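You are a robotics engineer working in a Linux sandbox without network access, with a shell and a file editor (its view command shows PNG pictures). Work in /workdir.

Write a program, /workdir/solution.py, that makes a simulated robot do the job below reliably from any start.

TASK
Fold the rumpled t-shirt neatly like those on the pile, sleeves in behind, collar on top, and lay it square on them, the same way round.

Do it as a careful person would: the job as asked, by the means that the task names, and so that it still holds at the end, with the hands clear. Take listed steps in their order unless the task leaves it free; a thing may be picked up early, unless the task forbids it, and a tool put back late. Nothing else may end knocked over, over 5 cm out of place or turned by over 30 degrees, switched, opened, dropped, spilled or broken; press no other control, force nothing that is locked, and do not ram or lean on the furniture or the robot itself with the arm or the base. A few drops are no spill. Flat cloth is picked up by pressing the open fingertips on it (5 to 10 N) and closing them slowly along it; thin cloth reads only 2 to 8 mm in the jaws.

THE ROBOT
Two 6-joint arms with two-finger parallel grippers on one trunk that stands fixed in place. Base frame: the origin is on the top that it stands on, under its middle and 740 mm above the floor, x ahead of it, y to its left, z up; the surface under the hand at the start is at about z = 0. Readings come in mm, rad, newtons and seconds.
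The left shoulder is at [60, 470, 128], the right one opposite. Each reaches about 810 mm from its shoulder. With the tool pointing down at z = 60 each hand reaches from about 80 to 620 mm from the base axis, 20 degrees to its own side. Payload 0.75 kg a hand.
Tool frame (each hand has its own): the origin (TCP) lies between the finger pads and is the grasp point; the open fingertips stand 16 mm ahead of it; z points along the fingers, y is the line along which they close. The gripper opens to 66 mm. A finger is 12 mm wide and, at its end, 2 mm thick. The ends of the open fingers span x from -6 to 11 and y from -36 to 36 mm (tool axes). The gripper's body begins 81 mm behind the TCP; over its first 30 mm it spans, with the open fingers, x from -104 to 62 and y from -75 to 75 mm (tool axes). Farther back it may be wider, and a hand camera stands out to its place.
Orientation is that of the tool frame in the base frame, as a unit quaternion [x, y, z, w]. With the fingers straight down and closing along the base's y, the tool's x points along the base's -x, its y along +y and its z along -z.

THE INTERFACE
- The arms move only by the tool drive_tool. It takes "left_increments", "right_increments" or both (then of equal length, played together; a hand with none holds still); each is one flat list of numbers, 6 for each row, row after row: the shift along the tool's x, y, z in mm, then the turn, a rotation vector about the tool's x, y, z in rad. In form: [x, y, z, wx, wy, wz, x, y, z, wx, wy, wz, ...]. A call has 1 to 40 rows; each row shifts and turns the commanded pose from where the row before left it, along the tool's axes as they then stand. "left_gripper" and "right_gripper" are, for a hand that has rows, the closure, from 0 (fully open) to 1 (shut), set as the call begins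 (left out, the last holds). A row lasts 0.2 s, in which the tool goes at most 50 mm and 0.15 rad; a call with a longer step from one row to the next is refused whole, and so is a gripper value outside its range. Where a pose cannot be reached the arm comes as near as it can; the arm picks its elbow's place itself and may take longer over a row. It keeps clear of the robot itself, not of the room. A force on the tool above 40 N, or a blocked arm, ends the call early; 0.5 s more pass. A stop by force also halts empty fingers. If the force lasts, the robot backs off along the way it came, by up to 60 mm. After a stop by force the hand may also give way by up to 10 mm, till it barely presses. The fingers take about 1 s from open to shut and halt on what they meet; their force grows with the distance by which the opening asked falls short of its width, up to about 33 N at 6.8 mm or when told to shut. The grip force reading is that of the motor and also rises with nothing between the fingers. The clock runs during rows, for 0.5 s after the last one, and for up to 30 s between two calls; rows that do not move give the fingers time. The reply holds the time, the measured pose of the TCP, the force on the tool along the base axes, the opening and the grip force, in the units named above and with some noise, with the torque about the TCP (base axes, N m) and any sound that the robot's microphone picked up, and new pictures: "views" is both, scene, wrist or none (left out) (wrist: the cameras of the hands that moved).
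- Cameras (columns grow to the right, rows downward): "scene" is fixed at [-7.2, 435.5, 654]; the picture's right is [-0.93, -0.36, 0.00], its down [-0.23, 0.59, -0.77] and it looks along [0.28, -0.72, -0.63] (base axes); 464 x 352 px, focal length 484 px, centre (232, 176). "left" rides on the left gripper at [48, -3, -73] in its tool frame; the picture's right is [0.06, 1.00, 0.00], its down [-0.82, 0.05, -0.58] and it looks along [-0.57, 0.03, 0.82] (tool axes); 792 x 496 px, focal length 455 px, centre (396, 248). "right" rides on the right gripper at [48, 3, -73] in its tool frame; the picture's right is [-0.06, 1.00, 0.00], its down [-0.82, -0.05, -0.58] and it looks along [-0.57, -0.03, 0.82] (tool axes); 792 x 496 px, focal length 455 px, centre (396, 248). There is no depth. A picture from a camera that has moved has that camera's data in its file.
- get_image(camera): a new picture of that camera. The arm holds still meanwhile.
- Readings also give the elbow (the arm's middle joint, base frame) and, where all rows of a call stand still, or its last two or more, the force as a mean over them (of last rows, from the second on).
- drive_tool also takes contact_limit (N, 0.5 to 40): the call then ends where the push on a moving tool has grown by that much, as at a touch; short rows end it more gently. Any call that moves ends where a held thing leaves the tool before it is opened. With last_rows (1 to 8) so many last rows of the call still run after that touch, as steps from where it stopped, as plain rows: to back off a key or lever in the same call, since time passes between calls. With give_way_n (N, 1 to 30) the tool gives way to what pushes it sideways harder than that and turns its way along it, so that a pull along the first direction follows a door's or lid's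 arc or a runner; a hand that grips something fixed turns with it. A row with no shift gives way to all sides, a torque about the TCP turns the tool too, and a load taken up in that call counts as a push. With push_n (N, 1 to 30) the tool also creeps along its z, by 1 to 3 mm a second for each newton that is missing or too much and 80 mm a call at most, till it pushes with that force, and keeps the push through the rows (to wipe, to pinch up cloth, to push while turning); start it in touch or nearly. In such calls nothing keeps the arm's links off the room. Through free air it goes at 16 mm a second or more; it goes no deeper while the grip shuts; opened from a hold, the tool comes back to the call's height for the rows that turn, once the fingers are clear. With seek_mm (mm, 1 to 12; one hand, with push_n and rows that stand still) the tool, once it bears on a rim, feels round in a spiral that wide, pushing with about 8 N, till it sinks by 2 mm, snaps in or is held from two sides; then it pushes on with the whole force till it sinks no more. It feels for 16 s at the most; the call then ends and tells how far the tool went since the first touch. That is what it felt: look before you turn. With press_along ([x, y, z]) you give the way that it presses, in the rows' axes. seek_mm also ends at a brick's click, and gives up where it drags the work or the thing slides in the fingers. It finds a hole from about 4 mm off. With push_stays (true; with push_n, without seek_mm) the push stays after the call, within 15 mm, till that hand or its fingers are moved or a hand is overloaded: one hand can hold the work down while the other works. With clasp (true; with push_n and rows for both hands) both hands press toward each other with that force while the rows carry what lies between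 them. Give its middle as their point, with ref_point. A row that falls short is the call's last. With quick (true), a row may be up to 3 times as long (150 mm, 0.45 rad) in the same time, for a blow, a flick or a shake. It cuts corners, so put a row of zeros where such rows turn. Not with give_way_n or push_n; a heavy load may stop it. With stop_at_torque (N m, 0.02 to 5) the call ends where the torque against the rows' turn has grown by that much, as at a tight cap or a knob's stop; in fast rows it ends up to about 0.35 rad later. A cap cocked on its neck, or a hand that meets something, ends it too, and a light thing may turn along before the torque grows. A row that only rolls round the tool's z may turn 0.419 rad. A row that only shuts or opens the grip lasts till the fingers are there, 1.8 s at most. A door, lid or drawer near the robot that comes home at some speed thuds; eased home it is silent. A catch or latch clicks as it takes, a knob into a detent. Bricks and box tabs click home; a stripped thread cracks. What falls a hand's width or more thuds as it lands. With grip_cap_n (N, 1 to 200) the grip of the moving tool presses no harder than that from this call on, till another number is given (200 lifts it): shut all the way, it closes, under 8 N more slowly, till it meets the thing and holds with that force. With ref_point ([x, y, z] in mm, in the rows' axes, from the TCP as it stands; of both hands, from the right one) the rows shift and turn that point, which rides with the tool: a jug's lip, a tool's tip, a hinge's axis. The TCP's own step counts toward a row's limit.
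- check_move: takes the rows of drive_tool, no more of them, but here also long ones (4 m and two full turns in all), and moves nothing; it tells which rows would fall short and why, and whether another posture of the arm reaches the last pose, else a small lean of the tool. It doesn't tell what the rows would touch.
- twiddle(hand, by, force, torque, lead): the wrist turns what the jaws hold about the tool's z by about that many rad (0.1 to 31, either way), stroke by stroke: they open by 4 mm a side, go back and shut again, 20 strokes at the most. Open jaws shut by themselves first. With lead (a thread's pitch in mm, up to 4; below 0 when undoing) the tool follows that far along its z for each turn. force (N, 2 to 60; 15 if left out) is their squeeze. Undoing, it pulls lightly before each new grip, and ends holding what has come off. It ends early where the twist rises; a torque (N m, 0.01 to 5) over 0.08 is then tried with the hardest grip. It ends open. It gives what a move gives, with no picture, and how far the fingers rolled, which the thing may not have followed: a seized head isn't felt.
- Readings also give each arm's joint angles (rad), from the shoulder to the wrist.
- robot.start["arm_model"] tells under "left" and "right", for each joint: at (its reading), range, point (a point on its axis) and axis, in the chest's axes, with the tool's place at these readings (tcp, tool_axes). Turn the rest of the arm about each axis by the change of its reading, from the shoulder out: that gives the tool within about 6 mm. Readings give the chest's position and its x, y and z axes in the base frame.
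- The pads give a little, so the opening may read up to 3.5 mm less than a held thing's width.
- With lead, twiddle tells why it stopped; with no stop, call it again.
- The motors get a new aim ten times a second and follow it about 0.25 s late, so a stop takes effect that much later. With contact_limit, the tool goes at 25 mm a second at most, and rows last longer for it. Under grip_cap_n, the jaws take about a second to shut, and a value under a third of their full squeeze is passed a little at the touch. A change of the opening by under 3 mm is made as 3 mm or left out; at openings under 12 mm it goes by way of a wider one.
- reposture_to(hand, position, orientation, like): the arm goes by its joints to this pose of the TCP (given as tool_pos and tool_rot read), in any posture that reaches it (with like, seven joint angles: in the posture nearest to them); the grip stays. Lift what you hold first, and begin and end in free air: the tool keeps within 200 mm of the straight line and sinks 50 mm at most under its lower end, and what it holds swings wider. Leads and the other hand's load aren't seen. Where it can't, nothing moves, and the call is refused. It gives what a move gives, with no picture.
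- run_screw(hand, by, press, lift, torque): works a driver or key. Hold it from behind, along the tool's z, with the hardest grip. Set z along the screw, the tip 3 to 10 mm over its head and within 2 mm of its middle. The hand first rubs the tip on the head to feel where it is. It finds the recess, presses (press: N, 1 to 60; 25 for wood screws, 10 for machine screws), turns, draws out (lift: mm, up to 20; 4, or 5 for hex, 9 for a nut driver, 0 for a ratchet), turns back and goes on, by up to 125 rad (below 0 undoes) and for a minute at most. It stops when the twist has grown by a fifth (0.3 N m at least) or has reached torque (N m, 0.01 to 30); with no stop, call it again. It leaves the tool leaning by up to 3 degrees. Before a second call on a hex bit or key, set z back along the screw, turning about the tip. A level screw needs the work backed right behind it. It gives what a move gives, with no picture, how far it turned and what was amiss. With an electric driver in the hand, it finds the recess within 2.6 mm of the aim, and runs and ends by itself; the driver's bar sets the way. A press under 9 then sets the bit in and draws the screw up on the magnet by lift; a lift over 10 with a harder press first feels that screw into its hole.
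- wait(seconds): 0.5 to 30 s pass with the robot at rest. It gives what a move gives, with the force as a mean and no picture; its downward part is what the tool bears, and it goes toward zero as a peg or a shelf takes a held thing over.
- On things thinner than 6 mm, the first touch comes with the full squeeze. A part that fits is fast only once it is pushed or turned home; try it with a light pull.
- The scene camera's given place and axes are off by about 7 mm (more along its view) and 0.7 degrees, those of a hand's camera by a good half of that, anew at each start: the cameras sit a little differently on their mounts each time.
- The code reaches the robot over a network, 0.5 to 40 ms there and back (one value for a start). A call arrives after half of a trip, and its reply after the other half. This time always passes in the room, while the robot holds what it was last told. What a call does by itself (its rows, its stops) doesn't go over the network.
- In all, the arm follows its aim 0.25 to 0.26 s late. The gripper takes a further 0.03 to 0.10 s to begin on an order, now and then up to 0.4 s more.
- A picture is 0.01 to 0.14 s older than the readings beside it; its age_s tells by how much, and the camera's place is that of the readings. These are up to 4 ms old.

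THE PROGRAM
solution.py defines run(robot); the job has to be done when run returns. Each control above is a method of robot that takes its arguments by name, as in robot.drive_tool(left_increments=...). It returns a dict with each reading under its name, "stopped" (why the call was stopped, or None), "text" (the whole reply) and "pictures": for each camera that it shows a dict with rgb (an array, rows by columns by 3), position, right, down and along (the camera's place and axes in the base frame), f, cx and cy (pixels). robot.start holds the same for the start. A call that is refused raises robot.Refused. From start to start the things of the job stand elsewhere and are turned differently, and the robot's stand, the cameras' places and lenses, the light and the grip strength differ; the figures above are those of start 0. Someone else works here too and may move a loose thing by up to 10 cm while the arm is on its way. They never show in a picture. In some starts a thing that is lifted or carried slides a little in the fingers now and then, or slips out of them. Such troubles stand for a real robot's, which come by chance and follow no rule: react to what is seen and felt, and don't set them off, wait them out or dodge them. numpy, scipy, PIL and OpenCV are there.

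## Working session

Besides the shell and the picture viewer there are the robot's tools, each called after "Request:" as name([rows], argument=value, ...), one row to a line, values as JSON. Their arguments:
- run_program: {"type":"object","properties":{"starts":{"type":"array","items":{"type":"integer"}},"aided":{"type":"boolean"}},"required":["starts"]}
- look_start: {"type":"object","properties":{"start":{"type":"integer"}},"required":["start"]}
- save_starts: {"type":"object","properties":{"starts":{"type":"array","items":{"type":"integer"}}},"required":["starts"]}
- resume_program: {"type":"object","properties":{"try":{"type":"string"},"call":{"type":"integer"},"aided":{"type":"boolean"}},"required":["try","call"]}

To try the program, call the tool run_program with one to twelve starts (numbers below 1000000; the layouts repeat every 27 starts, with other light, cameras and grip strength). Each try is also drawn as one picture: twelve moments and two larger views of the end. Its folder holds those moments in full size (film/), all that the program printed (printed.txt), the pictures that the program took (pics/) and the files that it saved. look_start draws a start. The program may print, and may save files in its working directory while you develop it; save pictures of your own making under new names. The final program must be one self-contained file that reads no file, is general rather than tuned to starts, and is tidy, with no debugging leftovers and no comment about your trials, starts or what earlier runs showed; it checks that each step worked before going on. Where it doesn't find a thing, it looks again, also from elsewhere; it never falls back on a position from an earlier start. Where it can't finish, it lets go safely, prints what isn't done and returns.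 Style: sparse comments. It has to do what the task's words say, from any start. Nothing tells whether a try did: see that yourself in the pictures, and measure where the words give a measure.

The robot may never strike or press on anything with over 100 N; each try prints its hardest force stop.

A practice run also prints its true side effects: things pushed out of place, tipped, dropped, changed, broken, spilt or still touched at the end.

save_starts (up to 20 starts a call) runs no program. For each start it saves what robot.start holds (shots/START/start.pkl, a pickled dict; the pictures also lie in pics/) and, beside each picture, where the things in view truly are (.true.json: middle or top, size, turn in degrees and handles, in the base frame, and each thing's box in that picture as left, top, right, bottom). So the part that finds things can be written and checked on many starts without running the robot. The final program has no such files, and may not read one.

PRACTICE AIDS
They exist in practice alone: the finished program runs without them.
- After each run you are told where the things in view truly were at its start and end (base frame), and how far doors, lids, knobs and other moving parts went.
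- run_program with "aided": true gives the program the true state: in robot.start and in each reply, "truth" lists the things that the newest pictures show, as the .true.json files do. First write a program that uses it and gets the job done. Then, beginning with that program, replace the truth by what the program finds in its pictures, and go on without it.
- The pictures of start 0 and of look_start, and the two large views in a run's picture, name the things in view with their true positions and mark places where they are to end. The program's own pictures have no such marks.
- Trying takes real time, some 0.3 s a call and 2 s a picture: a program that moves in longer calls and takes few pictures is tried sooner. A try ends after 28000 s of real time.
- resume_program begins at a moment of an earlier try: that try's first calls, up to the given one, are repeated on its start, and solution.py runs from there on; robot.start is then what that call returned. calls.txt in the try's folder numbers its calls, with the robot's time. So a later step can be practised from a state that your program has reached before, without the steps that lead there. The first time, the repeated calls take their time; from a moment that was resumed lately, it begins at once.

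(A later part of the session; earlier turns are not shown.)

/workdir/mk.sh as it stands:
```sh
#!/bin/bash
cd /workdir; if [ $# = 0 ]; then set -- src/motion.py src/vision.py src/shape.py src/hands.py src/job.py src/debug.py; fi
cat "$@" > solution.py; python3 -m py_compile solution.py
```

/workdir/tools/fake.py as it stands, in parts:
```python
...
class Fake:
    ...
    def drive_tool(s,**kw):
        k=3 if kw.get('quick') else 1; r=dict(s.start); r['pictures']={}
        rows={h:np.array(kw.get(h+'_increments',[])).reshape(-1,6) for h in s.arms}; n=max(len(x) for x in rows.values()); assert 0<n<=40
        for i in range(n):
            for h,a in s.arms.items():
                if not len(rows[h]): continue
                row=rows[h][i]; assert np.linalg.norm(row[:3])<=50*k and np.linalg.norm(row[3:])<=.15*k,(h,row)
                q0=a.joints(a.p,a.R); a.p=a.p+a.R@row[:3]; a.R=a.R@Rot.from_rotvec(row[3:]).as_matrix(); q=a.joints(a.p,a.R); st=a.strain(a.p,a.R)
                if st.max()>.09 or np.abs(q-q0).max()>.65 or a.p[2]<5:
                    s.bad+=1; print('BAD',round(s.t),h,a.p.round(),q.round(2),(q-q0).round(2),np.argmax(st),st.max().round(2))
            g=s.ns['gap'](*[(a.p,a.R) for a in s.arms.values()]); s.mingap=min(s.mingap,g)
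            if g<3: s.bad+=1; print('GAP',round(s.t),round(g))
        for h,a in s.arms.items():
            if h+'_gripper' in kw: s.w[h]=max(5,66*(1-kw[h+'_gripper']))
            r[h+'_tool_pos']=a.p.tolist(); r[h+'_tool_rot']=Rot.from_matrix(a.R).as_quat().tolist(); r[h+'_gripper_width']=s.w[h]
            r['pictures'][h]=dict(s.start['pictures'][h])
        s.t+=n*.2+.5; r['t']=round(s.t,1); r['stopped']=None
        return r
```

```bash
cd /workdir && sed -i "s/g=s.ns\['gap'\](\*\[(a.p,a.R) for a in s.arms.values()\])/g=s.ns['gap']({a:(a.p,a.R) for a in s.arms.values()})/" tools/fake.py && ./mk.sh && time python3 tools/dry.py 2>&1 | tail -40; cat tools/dry.py
```

```text
0 [ 175. -274.] -0.12 bad 0 t 172 gap 10 cpu 3.9 [(-122, 38)]
1 [ 188. -196.] 0.26 bad 0 t 175 gap 10 cpu 4.8 [(-122, 38)]
2 [ 249. -203.] 0.4 bad 0 t 172 gap 10 cpu 4.2 [(-122, 38)]
3 [ 217. -230.] -0.37 bad 0 t 169 gap 10 cpu 4.1 [(-122, 38)]
4 [ 215. -231.] 0.37 bad 0 t 170 gap 10 cpu 4.6 [(-122, 38)]
5 [ 281. -337.] 0.03 bad 0 t 176 gap 10 cpu 4.8 [(-122, 38)]
6 [ 234. -166.] 0.51 bad 0 t 168 gap 32 cpu 4.4 [(-122, 38)]
7 [ 122. -178.] 0.12 bad 0 t 168 gap 10 cpu 4.2 [(-110, 38)]
8 [ 308. -294.] -0.51 bad 0 t 176 gap 10 cpu 4.0 [(-122, 38)]
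9 [ 144. -256.] -0.05 bad 0 t 172 gap 10 cpu 4.5 [(-122, 38)]
10 [ 270. -272.] 0.33 bad 0 t 168 gap 10 cpu 4.2 [(-122, 38)]
11 [ 295. -307.] 0.16 bad 0 t 171 gap 10 cpu 3.9 [(-122, 38)]
12 [ 210. -279.] -0.19 bad 0 t 173 gap 10 cpu 3.8 [(-122, 38)]
13 [ 227. -234.] -0.42 bad 0 t 173 gap 10 cpu 5.0 [(-122, 38)]
14 [ 186. -212.] -0.44 bad 0 t 171 gap 10 cpu 4.1 [(-122, 38)]
15 [ 213. -181.] 0.37 bad 0 t 168 gap 10 cpu 4.1 [(-122, 38)]
16 [ 177. -183.] 0.26 bad 0 t 175 gap 10 cpu 4.4 [(-122, 38)]
17 [ 201. -214.] 0.26 bad 0 t 172 gap 10 cpu 4.5 [(-122, 38)]
18 [ 246. -284.] -0.31 bad 0 t 169 gap 10 cpu 4.0 [(-122, 38)]
19 [ 256. -220.] 0.02 bad 0 t 167 gap 10 cpu 4.0 [(-122, 38)]
20 [ 254. -276.] 0.38 bad 0 t 170 gap 10 cpu 3.9 [(-122, 38)]
21 [ 236. -271.] 0.28 bad 0 t 173 gap 10 cpu 4.4 [(-122, 38)]
22 [ 234. -202.] -0.12 bad 0 t 164 gap 10 cpu 4.1 [(-122, 38)]
"""dry.py [layouts]: kinematic run on canned masks for the piles of the given layouts"""
import sys,os,json,glob,time; sys.path.insert(0,'/workdir/tools'); os.chdir('/tmp')
import numpy as np, cv2
from fake import Fake
ns={}; exec(open('/workdir/solution.py').read(),ns)
Slab=ns['Slab']; poly=lambda p: ns['filled'](np.array(p,float)); M=lambda n: cv2.imread(f'/workdir/runs/011_start7/{n}.png',0)>0
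flat=[(340+x,y) for x,y in ns['PATTERNS'][0]]
cut=lambda lo,hi,y0=-99,dy=0:[(np.clip(x,lo,hi),max(y,y0)+dy) for x,y in flat]
J=ns['Job']; ns['dump']=lambda *a,**k:None; ns['Logged'].CAP=1e3
verbose='-v' in sys.argv
ns['log']=lambda *a: print(*[round(float(x),2) if isinstance(x,float) else x for x in a]) if verbose or a[0] in('ENDED','no side hold') else last.append(a)
for V in [int(v) for v in sys.argv[1:] if v!='-v'] or range(23):
    last=[]
    t=json.load(open(sorted(glob.glob(f'/workdir/shots/{V}/pics/*scene.true.json'))[0])); t=t['things']
    p=max([x for x in t if 'folded' in x['name']],key=lambda x:x['centre'][2]); yaw=np.radians([v for k,v in p.items() if 'turn' in k or 'yaw' in k][0]+90)
    rough=[(x+(10 if y>300 else 0)*(1 if V%2 else -1),y-(30 if y>300 else 0)) for x,y in flat]; one=[(340+x,y) for x,y in ns['PATTERNS'][1+(V%3==1)]]
    laid=poly([(460,535),(420,330),(330,60),(290,100),(300,300)])
    sd=-1 if V%3==1 else 1; x0=295 if sd>0 else 410
    masks=[M('m00_heap'),laid,M('m02_diag'),poly(rough),poly(one),poly([(x0+sd*max(x,-94),y) for x,y in ns['PATTERNS'][0]]),poly([(x0+np.clip(x,-90,90),y) for x,y in ns['PATTERNS'][0]]),'strip','packet']
    def shirt(s,z=4):
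        m=masks.pop(0); s.print=1 if len(masks) in (4,5) else None
        if isinstance(m,str):
            q=s.strip_place(); m=poly(q.corners() if m=='strip' else Slab(q.place(103 if ns['_chosen']['first'][0]=='hem' else -126),q.yaw,218,185).corners())
        s.mask=m; return m
    def survey(s): s.wall=s.left.wall=s.right.wall=600; s.note_pile(Slab(p['centre'][:2],yaw,229,189,42))
    J.survey=survey; J.shirt=shirt
    ns['_chosen'].clear(); f=Fake(ns,V); t0=time.time(); ns['run'](f)
    print(V,np.round(p['centre'][:2]),round(yaw,2),'bad',f.bad,'t',round(f.t),'gap',round(f.mingap),'cpu',round(time.time()-t0,1),[(round(a[1]),round(a[3])) for a in last if a[0]=='lay from'])
real	1m38.286s
user	1m37.937s
sys	0m0.402s
```

```bash
cd /workdir && cat src/vision.py src/shape.py
```

```text
CELL = 2.0
ORIGIN = np.array([-40.0, -560.0])
SHAPE = (345, 610)
GRID = np.stack(np.meshgrid(*[ORIGIN[k] + CELL * np.arange(SHAPE[k]) for k in (0, 1)], indexing="ij"), -1)


def disc(radius):
    return cv2.getStructuringElement(cv2.MORPH_ELLIPSE, (2 * int(radius) + 1,) * 2)


def grown(mask, radius):
    change = cv2.dilate if radius > 0 else cv2.erode
    return change(mask.astype(np.uint8), disc(abs(radius))) > 0


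def blobs(mask, least=1):
    """The connected parts of a mask, the largest first."""
    _, labels, stats, _ = cv2.connectedComponentsWithStats(mask.astype(np.uint8))
    areas = stats[1:, cv2.CC_STAT_AREA]
    return [labels == k + 1 for k in np.argsort(-areas) if areas[k] >= least]


def outline(mask):
    contour = max(cv2.findContours(mask.astype(np.uint8), cv2.RETR_EXTERNAL, cv2.CHAIN_APPROX_NONE)[0], key=len)
    return ORIGIN + CELL * contour[:, 0, ::-1]


def filled(points):
    mask = np.zeros(SHAPE, np.uint8)
    cells = (np.asarray(points) - ORIGIN) / CELL
    cv2.fillPoly(mask, [np.round(cells[:, ::-1] * 16).astype(np.int32)], 1, shift=4)
    return mask > 0


def hull_of(mask):
    return filled(cv2.convexHull(GRID[mask].astype(np.float32))[:, 0])


def inward(mask, xy):
    """The way from a point toward the cloth around it."""
    near = GRID[mask & (np.linalg.norm(GRID - xy, axis=2) < 50)]
    return unit(near.mean(0) - xy) if len(near) else np.zeros(2)


def sample(field, points):
    cells = (np.asarray(points, float) - ORIGIN) / CELL
    return ndimage.map_coordinates(field.astype(np.float32), np.moveaxis(np.atleast_2d(cells), -1, 0),
                                   order=1, mode="nearest")


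def depth_in(mask):
    """Distance from the mask's edge in mm, positive inside."""
    inside, outside = (cv2.distanceTransform(m.astype(np.uint8), cv2.DIST_L2, 5) for m in (mask, ~mask))
    return CELL * np.where(mask, inside - 0.5, 0.5 - outside)


class View:
    """A picture with its camera, its pixels sorted into table, cloth and print."""

    def __init__(self, picture, arm=None):
        self.rgb = np.ascontiguousarray(picture["rgb"])
        self.f, self.centre = picture["f"], np.array([picture["cx"], picture["cy"]], float)
        self.told = (np.array(picture["position"], float),
                     np.column_stack([picture["right"], picture["down"], picture["along"]]).astype(float))
        self.arm = arm
        if arm:
            p, R = arm.reading
            self.q = arm.joints(p, R)
            self.mount = (R.T @ (self.told[0] - p), R.T @ self.told[1])
        self.aim(arm.error if arm else np.zeros(6))
        self.sort()

    def aim(self, error):
        shift, turn = error[-6:-3], Rot.from_rotvec(error[-3:]).as_matrix()
        if self.arm:
            p, R = self.arm.pose(self.q + error[:6])
            self.place, self.axes = p + R @ (self.mount[0] + shift), R @ turn @ self.mount[1]
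        else:
            self.place, self.axes = self.told[0] + shift, turn @ self.told[1]

    def sort(self):
        r, g, b = np.moveaxis(np.log(cv2.GaussianBlur(self.rgb.astype(np.float32), (0, 0), 1.0) + 6), -1, 0)
        warm, green, light = r - b, g - (r + b) / 2, np.exp(np.maximum(np.maximum(r, g), b))
        free = ~self.arm.fingers if self.arm and self.arm.fingers is not None else np.ones(r.shape, bool)
        self.cloth = free & (warm > 0.55) & (r - g > 0.12) & (green > -0.08) & (light > 62)
        vivid = free & ((green > 0.3) & (warm < 0.2) | (green < -0.3) & (warm < 0.7)) & (light > 70)
        self.print = grown(grown(vivid, -2), 2)
        self.table = free & (warm < -0.12) & (light > 45) & ~self.print

    def pixels(self, points):
        d = (np.asarray(points, float) - self.place) @ self.axes
        return self.centre + self.f * d[..., :2] / np.maximum(d[..., 2:], 1e-3)

    def ground(self, pixels, z=0.0):
        pixels = np.asarray(pixels, float)
        d = np.concatenate([(pixels - self.centre) / self.f, np.ones(pixels.shape[:-1] + (1,))], -1) @ self.axes.T
        return (self.place + d * ((z - self.place[2]) / d[..., 2:]))[..., :2]

    def plan(self, image, z=0.0):
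        """The image as it would lie on the level z, on the grid."""
        lens = np.array([[self.f, 0, self.centre[0] - 0.5], [0, self.f, self.centre[1] - 0.5], [0, 0, 1]])
        cells = np.column_stack([[0, CELL, 0], [CELL, 0, 0], at(ORIGIN, z) - self.place])
        out = cv2.warpPerspective(image.astype(np.float32), lens @ self.axes.T @ cells, SHAPE[::-1],
                                  flags=cv2.INTER_LINEAR | cv2.WARP_INVERSE_MAP)
        return out > 0.5 if image.dtype == bool else out

    def specks(self):
        """Marks on the table: rows of x, y, pixel column, pixel row and colour."""
        bare = grown(grown(self.table, 5), -9) & ~grown(ndimage.binary_fill_holes(grown(self.cloth, 6)), 2)
        weight = self.plan(bare).astype(np.float32)
        blur = max(0.5, 0.3 * CELL * self.f / self.place[2])
        tone = np.log(self.plan(cv2.GaussianBlur(self.rgb, (0, 0), blur)) + 8) * weight[..., None]
        fine, coarse = (cv2.GaussianBlur(tone, (0, 0), s) / (cv2.GaussianBlur(weight, (0, 0), s)[..., None] + 1e-4)
                        for s in (0.8, 3.0))
        detail = (fine - coarse) * weight[..., None]
        size = np.linalg.norm(detail, axis=2)
        grain = cv2.GaussianBlur(np.minimum(size, 0.06), (0, 0), 9) / (cv2.GaussianBlur(weight, (0, 0), 9) + 1e-4)
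        peaks = (size == ndimage.maximum_filter(size, 5)) & (size > np.maximum(4 * grain, 0.04)) & grown(weight, -2)
        found = []
        for i, j in sorted(zip(*np.nonzero(peaks[3:-3, 3:-3])), key=lambda c: -size[c[0] + 3, c[1] + 3]):
            colour, peak = unit(detail[i + 3, j + 3]), size[i + 3, j + 3]
            spot = np.maximum(detail[i:i + 7, j:j + 7] @ colour / peak - 0.4, 0)
            if max(spot[[0, -1]].max(), spot[:, [0, -1]].max()) < 0.1:
                xy = ORIGIN + CELL * (np.array([i, j]) + ndimage.center_of_mass(spot))
                found.append([*xy, *self.pixels(at(xy, 0)), *colour])
        return np.array(found[:60]).reshape(-1, 7)


def same_specks(a, b):
    """Index pairs of the specks that a small shift and turn lay on each other."""
    za, zb = a[:, 0] + 1j * a[:, 1], b[:, 0] + 1j * b[:, 1]
    i, j = np.nonzero((np.abs(za[:, None] - zb) < 95) & (a[:, 4:] @ b[:, 4:].T > 0.85))
    best = np.zeros(len(i), bool)
    for k in range(len(i)):
        da, db = za[i] - za[i[k]], zb[j] - zb[j[k]]
        turns = db[k:] / (da[k:] + 1e-9)
        turns = turns[(np.abs(da[k:]) > 30) & (np.abs(da[k:]) < 250) & (np.abs(turns - 1) < 0.2)]
        if len(turns):
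            fits = np.abs(turns[:, None] * da - db) < 2.5 + 0.015 * np.abs(da)
            best = max(best, fits[np.argmax(fits.sum(1))], key=np.sum)
    i, j = i[best], j[best]
    return (i, j) if min(len(set(i)), len(set(j))) >= 6 else (i[:0], j[:0])


def calibrate(views, arms):
    """Finds the errors of the joints and cameras that make the views agree; returns the agreeing specks of each arm."""
    marks = [view.specks() for view in views]
    links = [(m, n, marks[m][i, 2:4], marks[n][j, 2:4]) for m in range(len(views)) for n in range(m)
             for i, j in [same_specks(marks[m], marks[n])] if len(i)]
    if not links:
        return [0] * len(arms)
    hand = np.r_[np.radians([1, 0.7, 0.7, 2.5, 2, 2]), [3.0] * 3, np.radians([0.35] * 3)]
    spread = np.r_[hand, hand, [5.0] * 3, np.radians([0.5] * 3)]
    part = {arms[0]: slice(0, 12), arms[1]: slice(12, 24), None: slice(24, 30)}

    def gaps(x):
        for view in views:
            view.aim((x * spread)[part[view.arm]])
        return np.concatenate([views[m].ground(a) - views[n].ground(b) for m, n, a, b in links])

    def misfit(x, scale):
        apart = gaps(x)
        square = (apart ** 2).sum(1, keepdims=True) + 1e-9
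        return np.r_[(apart * np.sqrt(np.log1p(square / scale ** 2) / square)).ravel(), x]

    x = np.zeros(30)
    for scale in (12.0, 4.0, 1.5):
        x = optimize.least_squares(misfit, x, args=(scale,), max_nfev=12).x
    agree = np.linalg.norm(gaps(x), axis=1) < 3
    for arm in arms:
        arm.correct((x * spread)[part[arm]])
    return [int((agree & np.concatenate([[arm in (views[m].arm, views[n].arm)] * len(a) for m, n, a, _ in links])).sum())
            for arm in arms]


def find_fingers(views):
    """The pixels of a hand's camera that its open fingers hide."""
    light = np.max([cv2.GaussianBlur(view.rgb[..., 2], (0, 0), 2) for view in views], axis=0)
    hidden = ~np.any([view.table & (view.rgb[..., 2] > 70) for view in views], axis=0) & (light < 110)
    hidden[:hidden.shape[0] // 6] = False
    return grown(grown(grown(hidden, -3), 18), -11)


def footprint(views, z=4.0, wall=1e3):
    """Where all views that see the level z see cloth, and where none sees anything."""
    cloth = np.any([view.plan(view.cloth | view.print, z) for view in views], axis=0)
    table = np.any([view.plan(view.table, z) for view in views], axis=0)
    mask = grown(grown(cloth & ~table & (GRID[..., 0] < wall), 2), -2)
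    return grown(grown(ndimage.binary_fill_holes(mask), -1), 1), ~cloth & ~table


def find_wall(views):
    """How far ahead the table ends."""
    table = np.any([view.plan(view.table) for view in views], axis=0)
    return float(np.percentile(np.where(table, GRID[..., 0], 0).max(0)[130:480], 40))


class Slab:
    """A flat rectangle: its middle, the heading of its collar end, its length, width and height."""

    def __init__(self, centre, yaw, length, width, top=0.0):
        self.centre, self.yaw, self.length, self.width, self.top = np.array(centre), yaw, length, width, top

    def place(self, along, across=0.0):
        return self.centre + along * ray(self.yaw) + across * ray(self.yaw + QUARTER)

    def local(self, points):
        return (np.asarray(points) - self.centre) @ rz(self.yaw)[:2, :2]

    def outside(self, points):
        return np.linalg.norm(np.maximum(np.abs(self.local(points)) - (self.length / 2, self.width / 2), 0), axis=-1)

    def corners(self, margin=0.0):
        return np.array([self.place(a * (self.length / 2 + margin), b * (self.width / 2 + margin))
                         for a, b in ((1, 1), (1, -1), (-1, -1), (-1, 1))])


def fit_slab(mask, seed, yaw):
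    """The rectangle that the edges of the mask around the seed follow."""
    slab = Slab(seed, yaw, 120.0, 120.0)
    steps = np.arange(0.0, 220.0)

    def reach(starts, way):
        inside = sample(mask, np.array(starts)[:, None] + steps[:, None] * ray(slab.yaw + way)) > 0.5
        return np.argmin(inside, axis=1)

    for _ in range(4):
        along = np.linspace(-0.38, 0.3, 25) * slab.length
        left, right = (reach([slab.place(a) for a in along], way) for way in (QUARTER, -QUARTER))
        pairs = [(i, j) for i in range(25) for j in range(i + 8, 25)]
        slope = np.median([(edge[j] - edge[i]) / (along[j] - along[i]) for edge in (left, -right) for i, j in pairs])
        starts = [slab.place(0, c) for c in np.linspace(-0.35, 0.35, 25) * slab.width]
        ahead, behind = np.percentile(reach(starts, 0), 85), np.percentile(reach(starts, math.pi), 70)
        left, right = np.median(left - slope * along), np.median(right + slope * along)
        slab = Slab(slab.place((ahead - behind) / 2, (left - right) / 2), slab.yaw + math.atan(slope),
                    ahead + behind, left + right)
    return slab


def find_pile(views, wall, near=None):
    """The top shirt of the pile, found by its print, whose parallax also gives its height."""
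    def marks(z):
        seen = np.sum([view.plan(view.print, z) for view in views], axis=0) * (GRID[..., 0] < wall - 10)
        return seen if near is None else seen * (np.linalg.norm(GRID - near, axis=2) < 230)

    parts = blobs(grown(grown(marks(40.0) > 0, 14), -14), 600)
    if not parts:
        return None
    area = grown(parts[0], 12)
    levels = np.arange(10.0, 96.0, 3.0)
    top = float(levels[np.argmax([(marks(z)[area] ** 2).sum() / marks(z)[area].sum() for z in levels])])
    points = GRID[(marks(top) > 0) & area]
    seed, (a, b), angle = cv2.minAreaRect(points.astype(np.float32))
    yaw = math.radians(angle) + (QUARTER if a > b else 0.0)
    mask = footprint(views, top, wall)[0] | filled(cv2.convexHull(points.astype(np.float32))[:, 0])
    slab = fit_slab(mask, seed, yaw)
    if slab.local(seed)[0] > 0:
        slab = fit_slab(mask, seed, yaw + math.pi)
    slab.yaw, slab.top = wrap(slab.yaw), top
    return slab


def tip_toward(mask, score, inset=18.0):
    """A grip point just inside the outline's best-scoring point, and the heading in which that tip points."""
    edge = outline(mask)
    tip = edge[np.argmax(ndimage.gaussian_filter1d(score(edge), 2, mode="wrap"))]
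    points = GRID[mask]
    way = unit(tip - points[np.linalg.norm(points - tip, axis=1) < 45].mean(0))
    return tip - inset * way, heading(way)


# Half of a flat t-shirt as (across, along from the hem): hem, armpit, cuff's corners, shoulder, collar's corner.
HALF = np.array([(155, 0), (160, 250), (195, 240), (235, 318), (135, 378), (57, 425)], float)
SLEEVELESS = np.array([(155, 0), (140, 250), (137, 290), (133, 335), (128, 382), (57, 425)], float)
PATTERNS = [np.vstack([[(0, 0)], right, [(0, 410)], left[::-1] * (-1, 1)])
            for right, left in ((HALF, HALF), (HALF, SLEEVELESS), (SLEEVELESS, HALF))]
LENGTH = HALF[-1, 1]
HEM, ARMPIT, UNDERARM, CUFF, SHOULDER, COLLAR, NECK = range(1, 8)


def normal(v):
    """The vector turned a quarter to the right."""
    return np.array([v[1], -v[0]])


def along_edges(corners, count):
    shares = (np.arange(count) / count)[None, :, None]
    return (corners[:, None] * (1 - shares) + np.roll(corners, -1, 0)[:, None] * shares).reshape(-1, 2)


def distance_to(points, corners):
    edges = np.roll(corners, -1, 0) - corners
    d = points[:, None] - corners
    share = np.clip((d * edges).sum(2) / ((edges ** 2).sum(1) + 1e-9), 0, 1)
    return np.linalg.norm(d - share[..., None] * edges, axis=2).min(1)


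class Shirt:
    """The pattern laid on an outline, first as it is, then bent to follow it."""

    def __init__(self, mask):
        depth, edge, middle = depth_in(mask), outline(mask)[::5], GRID[mask].mean(0)
        self.mask = mask

        def placed(pose, pattern):
            return pose[:2] + (pattern - (0, 205)) @ rz(math.pi / 2 - pose[2])[:2, :2]

        def gaps(corners):
            return np.r_[sample(depth, along_edges(corners, 6)), distance_to(edge, corners)]

        starts = sorted(((np.r_[middle, a], pattern) for a in np.arange(0, 6.28, 0.2) for pattern in PATTERNS),
                        key=lambda start: np.abs(gaps(placed(*start))).mean())
        fits = [(optimize.least_squares(lambda pose: gaps(placed(pose, pattern)), pose, loss="soft_l1", f_scale=5,
                                        x_scale=(1, 1, 0.005), max_nfev=15), pattern) for pose, pattern in starts[:6]]
        rigid, self.pattern = min(fits, key=lambda fit: fit[0].cost)
        self.ideal = placed(rigid.x, self.pattern)
        self.cover = mask.sum() * CELL ** 2 / cv2.contourArea(self.pattern.astype(np.float32))

        def bent(x):
            shift = x.reshape(-1, 2)
            return np.r_[gaps(self.ideal + shift), 0.1 * x, 0.3 * (shift - np.roll(shift, 1, 0)).ravel()]

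        x = optimize.least_squares(bent, np.zeros(self.pattern.size), loss="soft_l1", f_scale=5, max_nfev=15).x
        self.corners = self.ideal + x.reshape(-1, 2)
        self.misfit = float(np.sqrt((gaps(self.corners) ** 2).mean()))
        self.strain = np.linalg.norm(x.reshape(-1, 2), axis=1)
        self.hem = (self.corners[HEM] + self.corners[-HEM]) / 2
        self.top = (self.corners[COLLAR] + self.corners[-COLLAR]) / 2
        self.axis = unit(self.top - self.hem)
        self.length = float(np.linalg.norm(self.top - self.hem))

    def has_sleeve(self, side):
        return abs(self.pattern[side * CUFF, 0]) > HALF[0, 0]

    def on_edge(self, corner, toward, distance):
        """The point of the outline that lies so far from one corner toward another."""
        xy, edge = self.corners[corner] + distance * unit(self.corners[toward] - self.corners[corner]), outline(self.mask)
        return edge[np.argmin(np.linalg.norm(edge - xy, axis=1))]

    def width(self, k):
        return float(np.linalg.norm(self.corners[k] - self.corners[-k]))


def find_sides(mask):
    """Side seams in the outline, the best first: hem corner, cuff's corner, heading of the seam, outward way."""
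    edge = outline(mask)
    hull = np.sort(cv2.convexHull(edge.astype(np.float32), returnPoints=False).ravel())
    found = []
    for first, last in zip(hull, np.r_[hull[1:], hull[0] + len(edge)]):
        for start, end, way in ((first, last, 1), (last, first, -1)):
            run = edge[np.arange(start - 60 * way, end + 90 * way, way) % len(edge)]
            bay = run[60:-89]
            if len(bay) < 40:
                continue
            chord = unit(bay[-1] - bay[0])
            depth = np.abs((bay - bay[0]) @ normal(chord))
            notch = int(np.argmax(depth))
            seam = unit(bay[notch] - bay[0])
            out = normal(seam) * np.sign(normal(seam) @ chord)
            before = run[:60 + notch // 2]
            hem = before[np.argmax(before @ (0.8 * out - seam))]
            after = run[60 + notch:]
            cuff = after[np.argmax(after @ (out + 0.35 * seam))]
            length, sleeve = np.linalg.norm(bay[notch] - hem), cuff - bay[notch]
            crooked = np.abs((bay[:notch + 1] - hem) @ normal(unit(bay[notch] - hem))).max()
            error = np.array([(length - 230) / 60, (sleeve @ out - 72) / 38, (sleeve @ seam - 62) / 48, crooked / 30])
            if depth[notch] > 35 and np.abs(error).max() < 1:
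                found.append((np.linalg.norm(error), hem, cuff, unit(bay[notch] - hem), out))
    return [side[1:] for side in sorted(found, key=lambda side: side[0])]
```

Request:
run_program(starts=[0,1,2,3,4,5,6,7,8,9,10,11], aided=true)

```text
start 0: the program ran to its end; ended at 276 s after 110 calls; force stops 0; side effects: class tee is still touched; picture: runs/022_start0/film.png
truly, at the start (base frame, mm): orange t-shirt middle [238.0, -40.0, 26.0], its own corners (two of the hem, then the upper outer ends) [[253.0, -52.0, 1.0], [236.0, 13.0, 1.0], [225.0, 54.0, 5.0], [280.0, -130.0, 1.0]], the middle of its top edge [269.0, 70.0, 1.0], 24% lying open; folded orange t-shirt middle [175.0, -274.0, 31.0], turned -97.0 degrees; folded orange t-shirt middle [184.0, -289.0, 10.0], turned -100.0 degrees
truly, at the end (base frame, mm): orange t-shirt middle [320.0, 118.0, 9.0], its own corners (two of the hem, then the upper outer ends) [[515.0, 64.0, 11.0], [511.0, 5.0, 9.0], [236.0, 194.0, 27.0], [215.0, 104.0, 5.0]], the middle of its top edge [137.0, 166.0, 2.0], 48% lying open; folded orange t-shirt middle [184.0, -289.0, 10.0], turned -100.0 degrees; folded orange t-shirt middle [175.0, -274.0, 31.0], turned -97.0 degrees
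ended TimeUp

start 1: the program ran to its end; ended at 273 s after 108 calls; force stops 0; side effects: none; picture: runs/022_start1/film.png
truly, at the start (base frame, mm): orange t-shirt middle [255.0, 135.0, 26.0], its own corners (two of the hem, then the upper outer ends) [[274.0, 131.0, 1.0], [232.0, 183.0, 1.0], [205.0, 216.0, 5.0], [331.0, 72.0, 1.0]], the middle of its top edge [239.0, 249.0, 1.0], 24% lying open; folded orange t-shirt middle [188.0, -196.0, 31.0], turned -75.0 degrees; folded orange t-shirt middle [202.0, -195.0, 10.0], turned -78.0 degrees
truly, at the end (base frame, mm): orange t-shirt middle [152.0, -190.0, 48.0], its own corners (two of the hem, then the upper outer ends) [[201.0, -107.0, 46.0], [215.0, -167.0, 50.0], [254.0, -320.0, 7.0], [98.0, -91.0, 3.0]], the middle of its top edge [233.0, -185.0, 54.0], 33% lying open; folded orange t-shirt middle [188.0, -196.0, 31.0], turned -75.0 degrees

start 2: the program ran to its end; ended at 235 s after 95 calls; force stops 0; side effects: none; picture: runs/022_start2/film.png
truly, at the start (base frame, mm): orange t-shirt middle [234.0, 22.0, 26.0], its own corners (two of the hem, then the upper outer ends) [[249.0, 9.0, 1.0], [236.0, 75.0, 1.0], [228.0, 116.0, 5.0], [271.0, -69.0, 1.0]], the middle of its top edge [273.0, 130.0, 1.0], 24% lying open; folded orange t-shirt middle [249.0, -203.0, 31.0], turned -67.0 degrees; folded orange t-shirt middle [262.0, -207.0, 10.0], turned -69.0 degrees
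truly, at the end (base frame, mm): orange t-shirt middle [185.0, -174.0, 45.0], its own corners (two of the hem, then the upper outer ends) [[278.0, -101.0, 47.0], [331.0, -238.0, 56.0], [186.0, -116.0, 31.0], [98.0, -162.0, 53.0]], the middle of its top edge [110.0, -66.0, 5.0], 36% lying open

start 3: the program ran to its end; ended at 280 s after 109 calls; force stops 0; side effects: none; picture: runs/022_start3/film.png
truly, at the start (base frame, mm): orange t-shirt middle [169.0, 112.0, 26.0], its own corners (two of the hem, then the upper outer ends) [[187.0, 109.0, 1.0], [141.0, 158.0, 1.0], [112.0, 188.0, 5.0], [250.0, 55.0, 1.0]], the middle of its top edge [143.0, 224.0, 1.0], 24% lying open; folded orange t-shirt middle [217.0, -230.0, 31.0], turned -111.0 degrees; folded orange t-shirt middle [223.0, -238.0, 10.0], turned -114.0 degrees
truly, at the end (base frame, mm): orange t-shirt middle [456.0, 53.0, 19.0], its own corners (two of the hem, then the upper outer ends) [[537.0, 31.0, 10.0], [503.0, 37.0, 6.0], [483.0, -45.0, 8.0], [430.0, 85.0, 20.0]], the middle of its top edge [544.0, 51.0, 17.0], 28% lying open; folded orange t-shirt middle [217.0, -230.0, 31.0], turned -111.0 degrees; folded orange t-shirt middle [223.0, -238.0, 10.0], turned -114.0 degrees
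ended TimeUp

start 4: the program ran to its end; ended at 203 s after 85 calls; force stops 0; side effects: none; picture: runs/022_start4/film.png
truly, at the start (base frame, mm): orange t-shirt middle [295.0, 59.0, 26.0], its own corners (two of the hem, then the upper outer ends) [[313.0, 56.0, 1.0], [270.0, 107.0, 1.0], [243.0, 139.0, 5.0], [372.0, -2.0, 1.0]], the middle of its top edge [275.0, 173.0, 1.0], 24% lying open; folded orange t-shirt middle [215.0, -231.0, 31.0], turned -69.0 degrees; folded orange t-shirt middle [228.0, -233.0, 10.0], turned -72.0 degrees
truly, at the end (base frame, mm): orange t-shirt middle [203.0, -233.0, 56.0], its own corners (two of the hem, then the upper outer ends) [[257.0, -122.0, 60.0], [304.0, -267.0, 53.0], [172.0, -205.0, 46.0], [256.0, -265.0, 72.0]], the middle of its top edge [257.0, -200.0, 81.0], 26% lying open

start 5: the program ran to its end; ended at 251 s after 94 calls; force stops 0; side effects: none; picture: runs/022_start5/film.png
truly, at the start (base frame, mm): orange t-shirt middle [170.0, -52.0, 26.0], its own corners (two of the hem, then the upper outer ends) [[186.0, -62.0, 1.0], [164.0, 1.0, 1.0], [149.0, 41.0, 5.0], [221.0, -137.0, 1.0]], the middle of its top edge [192.0, 61.0, 1.0], 24% lying open; folded orange t-shirt middle [281.0, -337.0, 31.0], turned -88.0 degrees; folded orange t-shirt middle [292.0, -344.0, 10.0], turned -91.0 degrees
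truly, at the end (base frame, mm): orange t-shirt middle [231.0, -309.0, 46.0], its own corners (two of the hem, then the upper outer ends) [[213.0, -215.0, 11.0], [230.0, -236.0, 36.0], [222.0, -373.0, 43.0], [237.0, -261.0, 52.0]], the middle of its top edge [378.0, -315.0, 43.0], 38% lying open; folded orange t-shirt middle [281.0, -337.0, 31.0], turned -88.0 degrees; folded orange t-shirt middle [292.0, -344.0, 10.0], turned -91.0 degrees

start 6: the program ran to its end; ended at 230 s after 93 calls; force stops 0; side effects: none; picture: runs/022_start6/film.png
truly, at the start (base frame, mm): orange t-shirt middle [178.0, 59.0, 26.0], its own corners (two of the hem, then the upper outer ends) [[195.0, 51.0, 1.0], [166.0, 112.0, 1.0], [148.0, 149.0, 5.0], [237.0, -20.0, 1.0]], the middle of its top edge [188.0, 174.0, 1.0], 24% lying open; folded orange t-shirt middle [234.0, -166.0, 31.0], turned -61.0 degrees; folded orange t-shirt middle [246.0, -171.0, 10.0], turned -63.0 degrees
truly, at the end (base frame, mm): orange t-shirt middle [177.0, -149.0, 48.0], its own corners (two of the hem, then the upper outer ends) [[248.0, -52.0, 40.0], [318.0, -155.0, 54.0], [171.0, -78.0, 31.0], [102.0, -162.0, 63.0]], the middle of its top edge [99.0, -55.0, 2.0], 34% lying open

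start 7: the program ran to its end; ended at 276 s after 106 calls; force stops 0; side effects: class tee is still touched; picture: runs/022_start7/film.png
truly, at the start (base frame, mm): orange t-shirt middle [254.0, 144.0, 26.0], its own corners (two of the hem, then the upper outer ends) [[272.0, 139.0, 1.0], [235.0, 194.0, 1.0], [212.0, 229.0, 5.0], [324.0, 74.0, 1.0]], the middle of its top edge [248.0, 259.0, 1.0], 24% lying open; folded orange t-shirt middle [122.0, -178.0, 31.0], turned -83.0 degrees; folded orange t-shirt middle [135.0, -180.0, 10.0], turned -85.0 degrees
truly, at the end (base frame, mm): orange t-shirt middle [69.0, -150.0, 182.0], its own corners (two of the hem, then the upper outer ends) [[119.0, -67.0, 205.0], [122.0, -187.0, 208.0], [84.0, -177.0, 151.0], [63.0, -71.0, 186.0]], the middle of its top edge [147.0, -175.0, 188.0], 18% lying open; folded orange t-shirt middle [122.0, -178.0, 31.0], turned -83.0 degrees; folded orange t-shirt middle [135.0, -180.0, 10.0], turned -85.0 degrees
ended TimeUp

start 8: the program ran to its end; ended at 229 s after 90 calls; force stops 0; side effects: none; picture: runs/022_start8/film.png
truly, at the start (base frame, mm): orange t-shirt middle [265.0, 38.0, 26.0], its own corners (two of the hem, then the upper outer ends) [[284.0, 34.0, 1.0], [242.0, 86.0, 1.0], [216.0, 119.0, 5.0], [340.0, -26.0, 1.0]], the middle of its top edge [250.0, 152.0, 1.0], 24% lying open; folded orange t-shirt middle [308.0, -294.0, 31.0], turned -119.0 degrees; folded orange t-shirt middle [312.0, -301.0, 10.0], turned -121.0 degrees
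truly, at the end (base frame, mm): orange t-shirt middle [243.0, -312.0, 59.0], its own corners (two of the hem, then the upper outer ends) [[417.0, -233.0, 59.0], [318.0, -375.0, 54.0], [231.0, -257.0, 82.0], [226.0, -342.0, 49.0]], the middle of its top edge [285.0, -294.0, 48.0], 28% lying open

start 9: the program ran to its end; ended at 270 s after 99 calls; force stops 0; side effects: class tee is still touched; picture: runs/022_start9/film.png
truly, at the start (base frame, mm): orange t-shirt middle [248.0, -20.0, 26.0], its own corners (two of the hem, then the upper outer ends) [[265.0, -29.0, 1.0], [239.0, 33.0, 1.0], [222.0, 72.0, 5.0], [303.0, -102.0, 1.0]], the middle of its top edge [264.0, 94.0, 1.0], 24% lying open; folded orange t-shirt middle [144.0, -256.0, 31.0], turned -93.0 degrees
truly, at the end (base frame, mm): orange t-shirt middle [123.0, -242.0, 50.0], its own corners (two of the hem, then the upper outer ends) [[178.0, -125.0, 25.0], [243.0, -275.0, 51.0], [103.0, -367.0, 15.0], [116.0, -114.0, 4.0]], the middle of its top edge [191.0, -270.0, 58.0], 33% lying open

start 10: the program ran to its end; ended at 207 s after 87 calls; force stops 0; side effects: none; picture: runs/022_start10/film.png
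truly, at the start (base frame, mm): orange t-shirt middle [263.0, 116.0, 26.0], its own corners (two of the hem, then the upper outer ends) [[280.0, 109.0, 1.0], [248.0, 167.0, 1.0], [227.0, 204.0, 5.0], [327.0, 40.0, 1.0]], the middle of its top edge [266.0, 231.0, 1.0], 24% lying open; folded orange t-shirt middle [270.0, -272.0, 31.0], turned -71.0 degrees; folded orange t-shirt middle [283.0, -273.0, 10.0], turned -74.0 degrees
truly, at the end (base frame, mm): orange t-shirt middle [196.0, -254.0, 43.0], its own corners (two of the hem, then the upper outer ends) [[307.0, -241.0, 58.0], [350.0, -308.0, 63.0], [192.0, -187.0, 53.0], [108.0, -239.0, 20.0]], the middle of its top edge [99.0, -151.0, 2.0], 36% lying open

start 11: the program ran to its end; ended at 228 s after 93 calls; force stops 0; side effects: none; picture: runs/022_start11/film.png
truly, at the start (base frame, mm): orange t-shirt middle [241.0, -20.0, 26.0], its own corners (two of the hem, then the upper outer ends) [[255.0, -32.0, 1.0], [244.0, 34.0, 1.0], [237.0, 75.0, 5.0], [276.0, -112.0, 1.0]], the middle of its top edge [283.0, 88.0, 1.0], 24% lying open; folded orange t-shirt middle [295.0, -307.0, 31.0], turned -81.0 degrees
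truly, at the end (base frame, mm): orange t-shirt middle [245.0, -289.0, 48.0], its own corners (two of the hem, then the upper outer ends) [[213.0, -219.0, 19.0], [264.0, -240.0, 52.0], [285.0, -365.0, 43.0], [201.0, -220.0, 43.0]], the middle of its top edge [344.0, -303.0, 43.0], 36% lying open
```

```bash
cd /workdir && cat tools/sheet2.py | head -40; python3 tools/sheet2.py 022 line,half,strip,turned,packet,done 0,1,2,3,4,5; cp view/a.png view/a1.png; python3 tools/sheet2.py 022 line,half,strip,turned,packet,done 6,7,8,9,10,11
```

```text
"""sheet2.py RUN pattern[,pattern] starts|all [x0 x1 y0 y1 scale ncols]: cropped plan dumps"""
import sys,re; sys.path.insert(0,'/workdir/tools')
from vw import *
runs=sorted(glob.glob(f'/workdir/runs/{sys.argv[1]}_*'),key=lambda r:int(r.split('start')[-1]))
if sys.argv[3]!='all': runs=[r for r in runs if r.split('start')[-1] in sys.argv[3].split(',')]
x0,x1,y0,y1,sc,n=[float(v) for v in sys.argv[4:10]] if len(sys.argv)>4 else (70,640,-80,490,1.1,6)
ims=[]
for r in runs:
  for pat in sys.argv[2].split(','):
    sl=slice(None)
    if '@' in pat: pat,s=pat.split('@'); sl=slice(*[int(x) if x else None for x in s.split(':')])
    for f in sorted(glob.glob(f'{r}/d*{pat}*.png'))[sl]:
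        im=cv2.imread(f); k=im.shape[0]/345
        im=im[int((648-x1)/2*k):int((648-x0)/2*k),int((658-y1)/2*k):int((658-y0)/2*k)]
        ims.append(lab(cv2.resize(im,None,fx=sc/k,fy=sc/k,interpolation=cv2.INTER_CUBIC if sc>k else cv2.INTER_AREA),r.split('start')[-1]+' '+os.path.basename(f)[1:-4]))
cv2.imwrite('/workdir/view/a.png',tile(ims,int(n))); print(len(ims))
33
35
```

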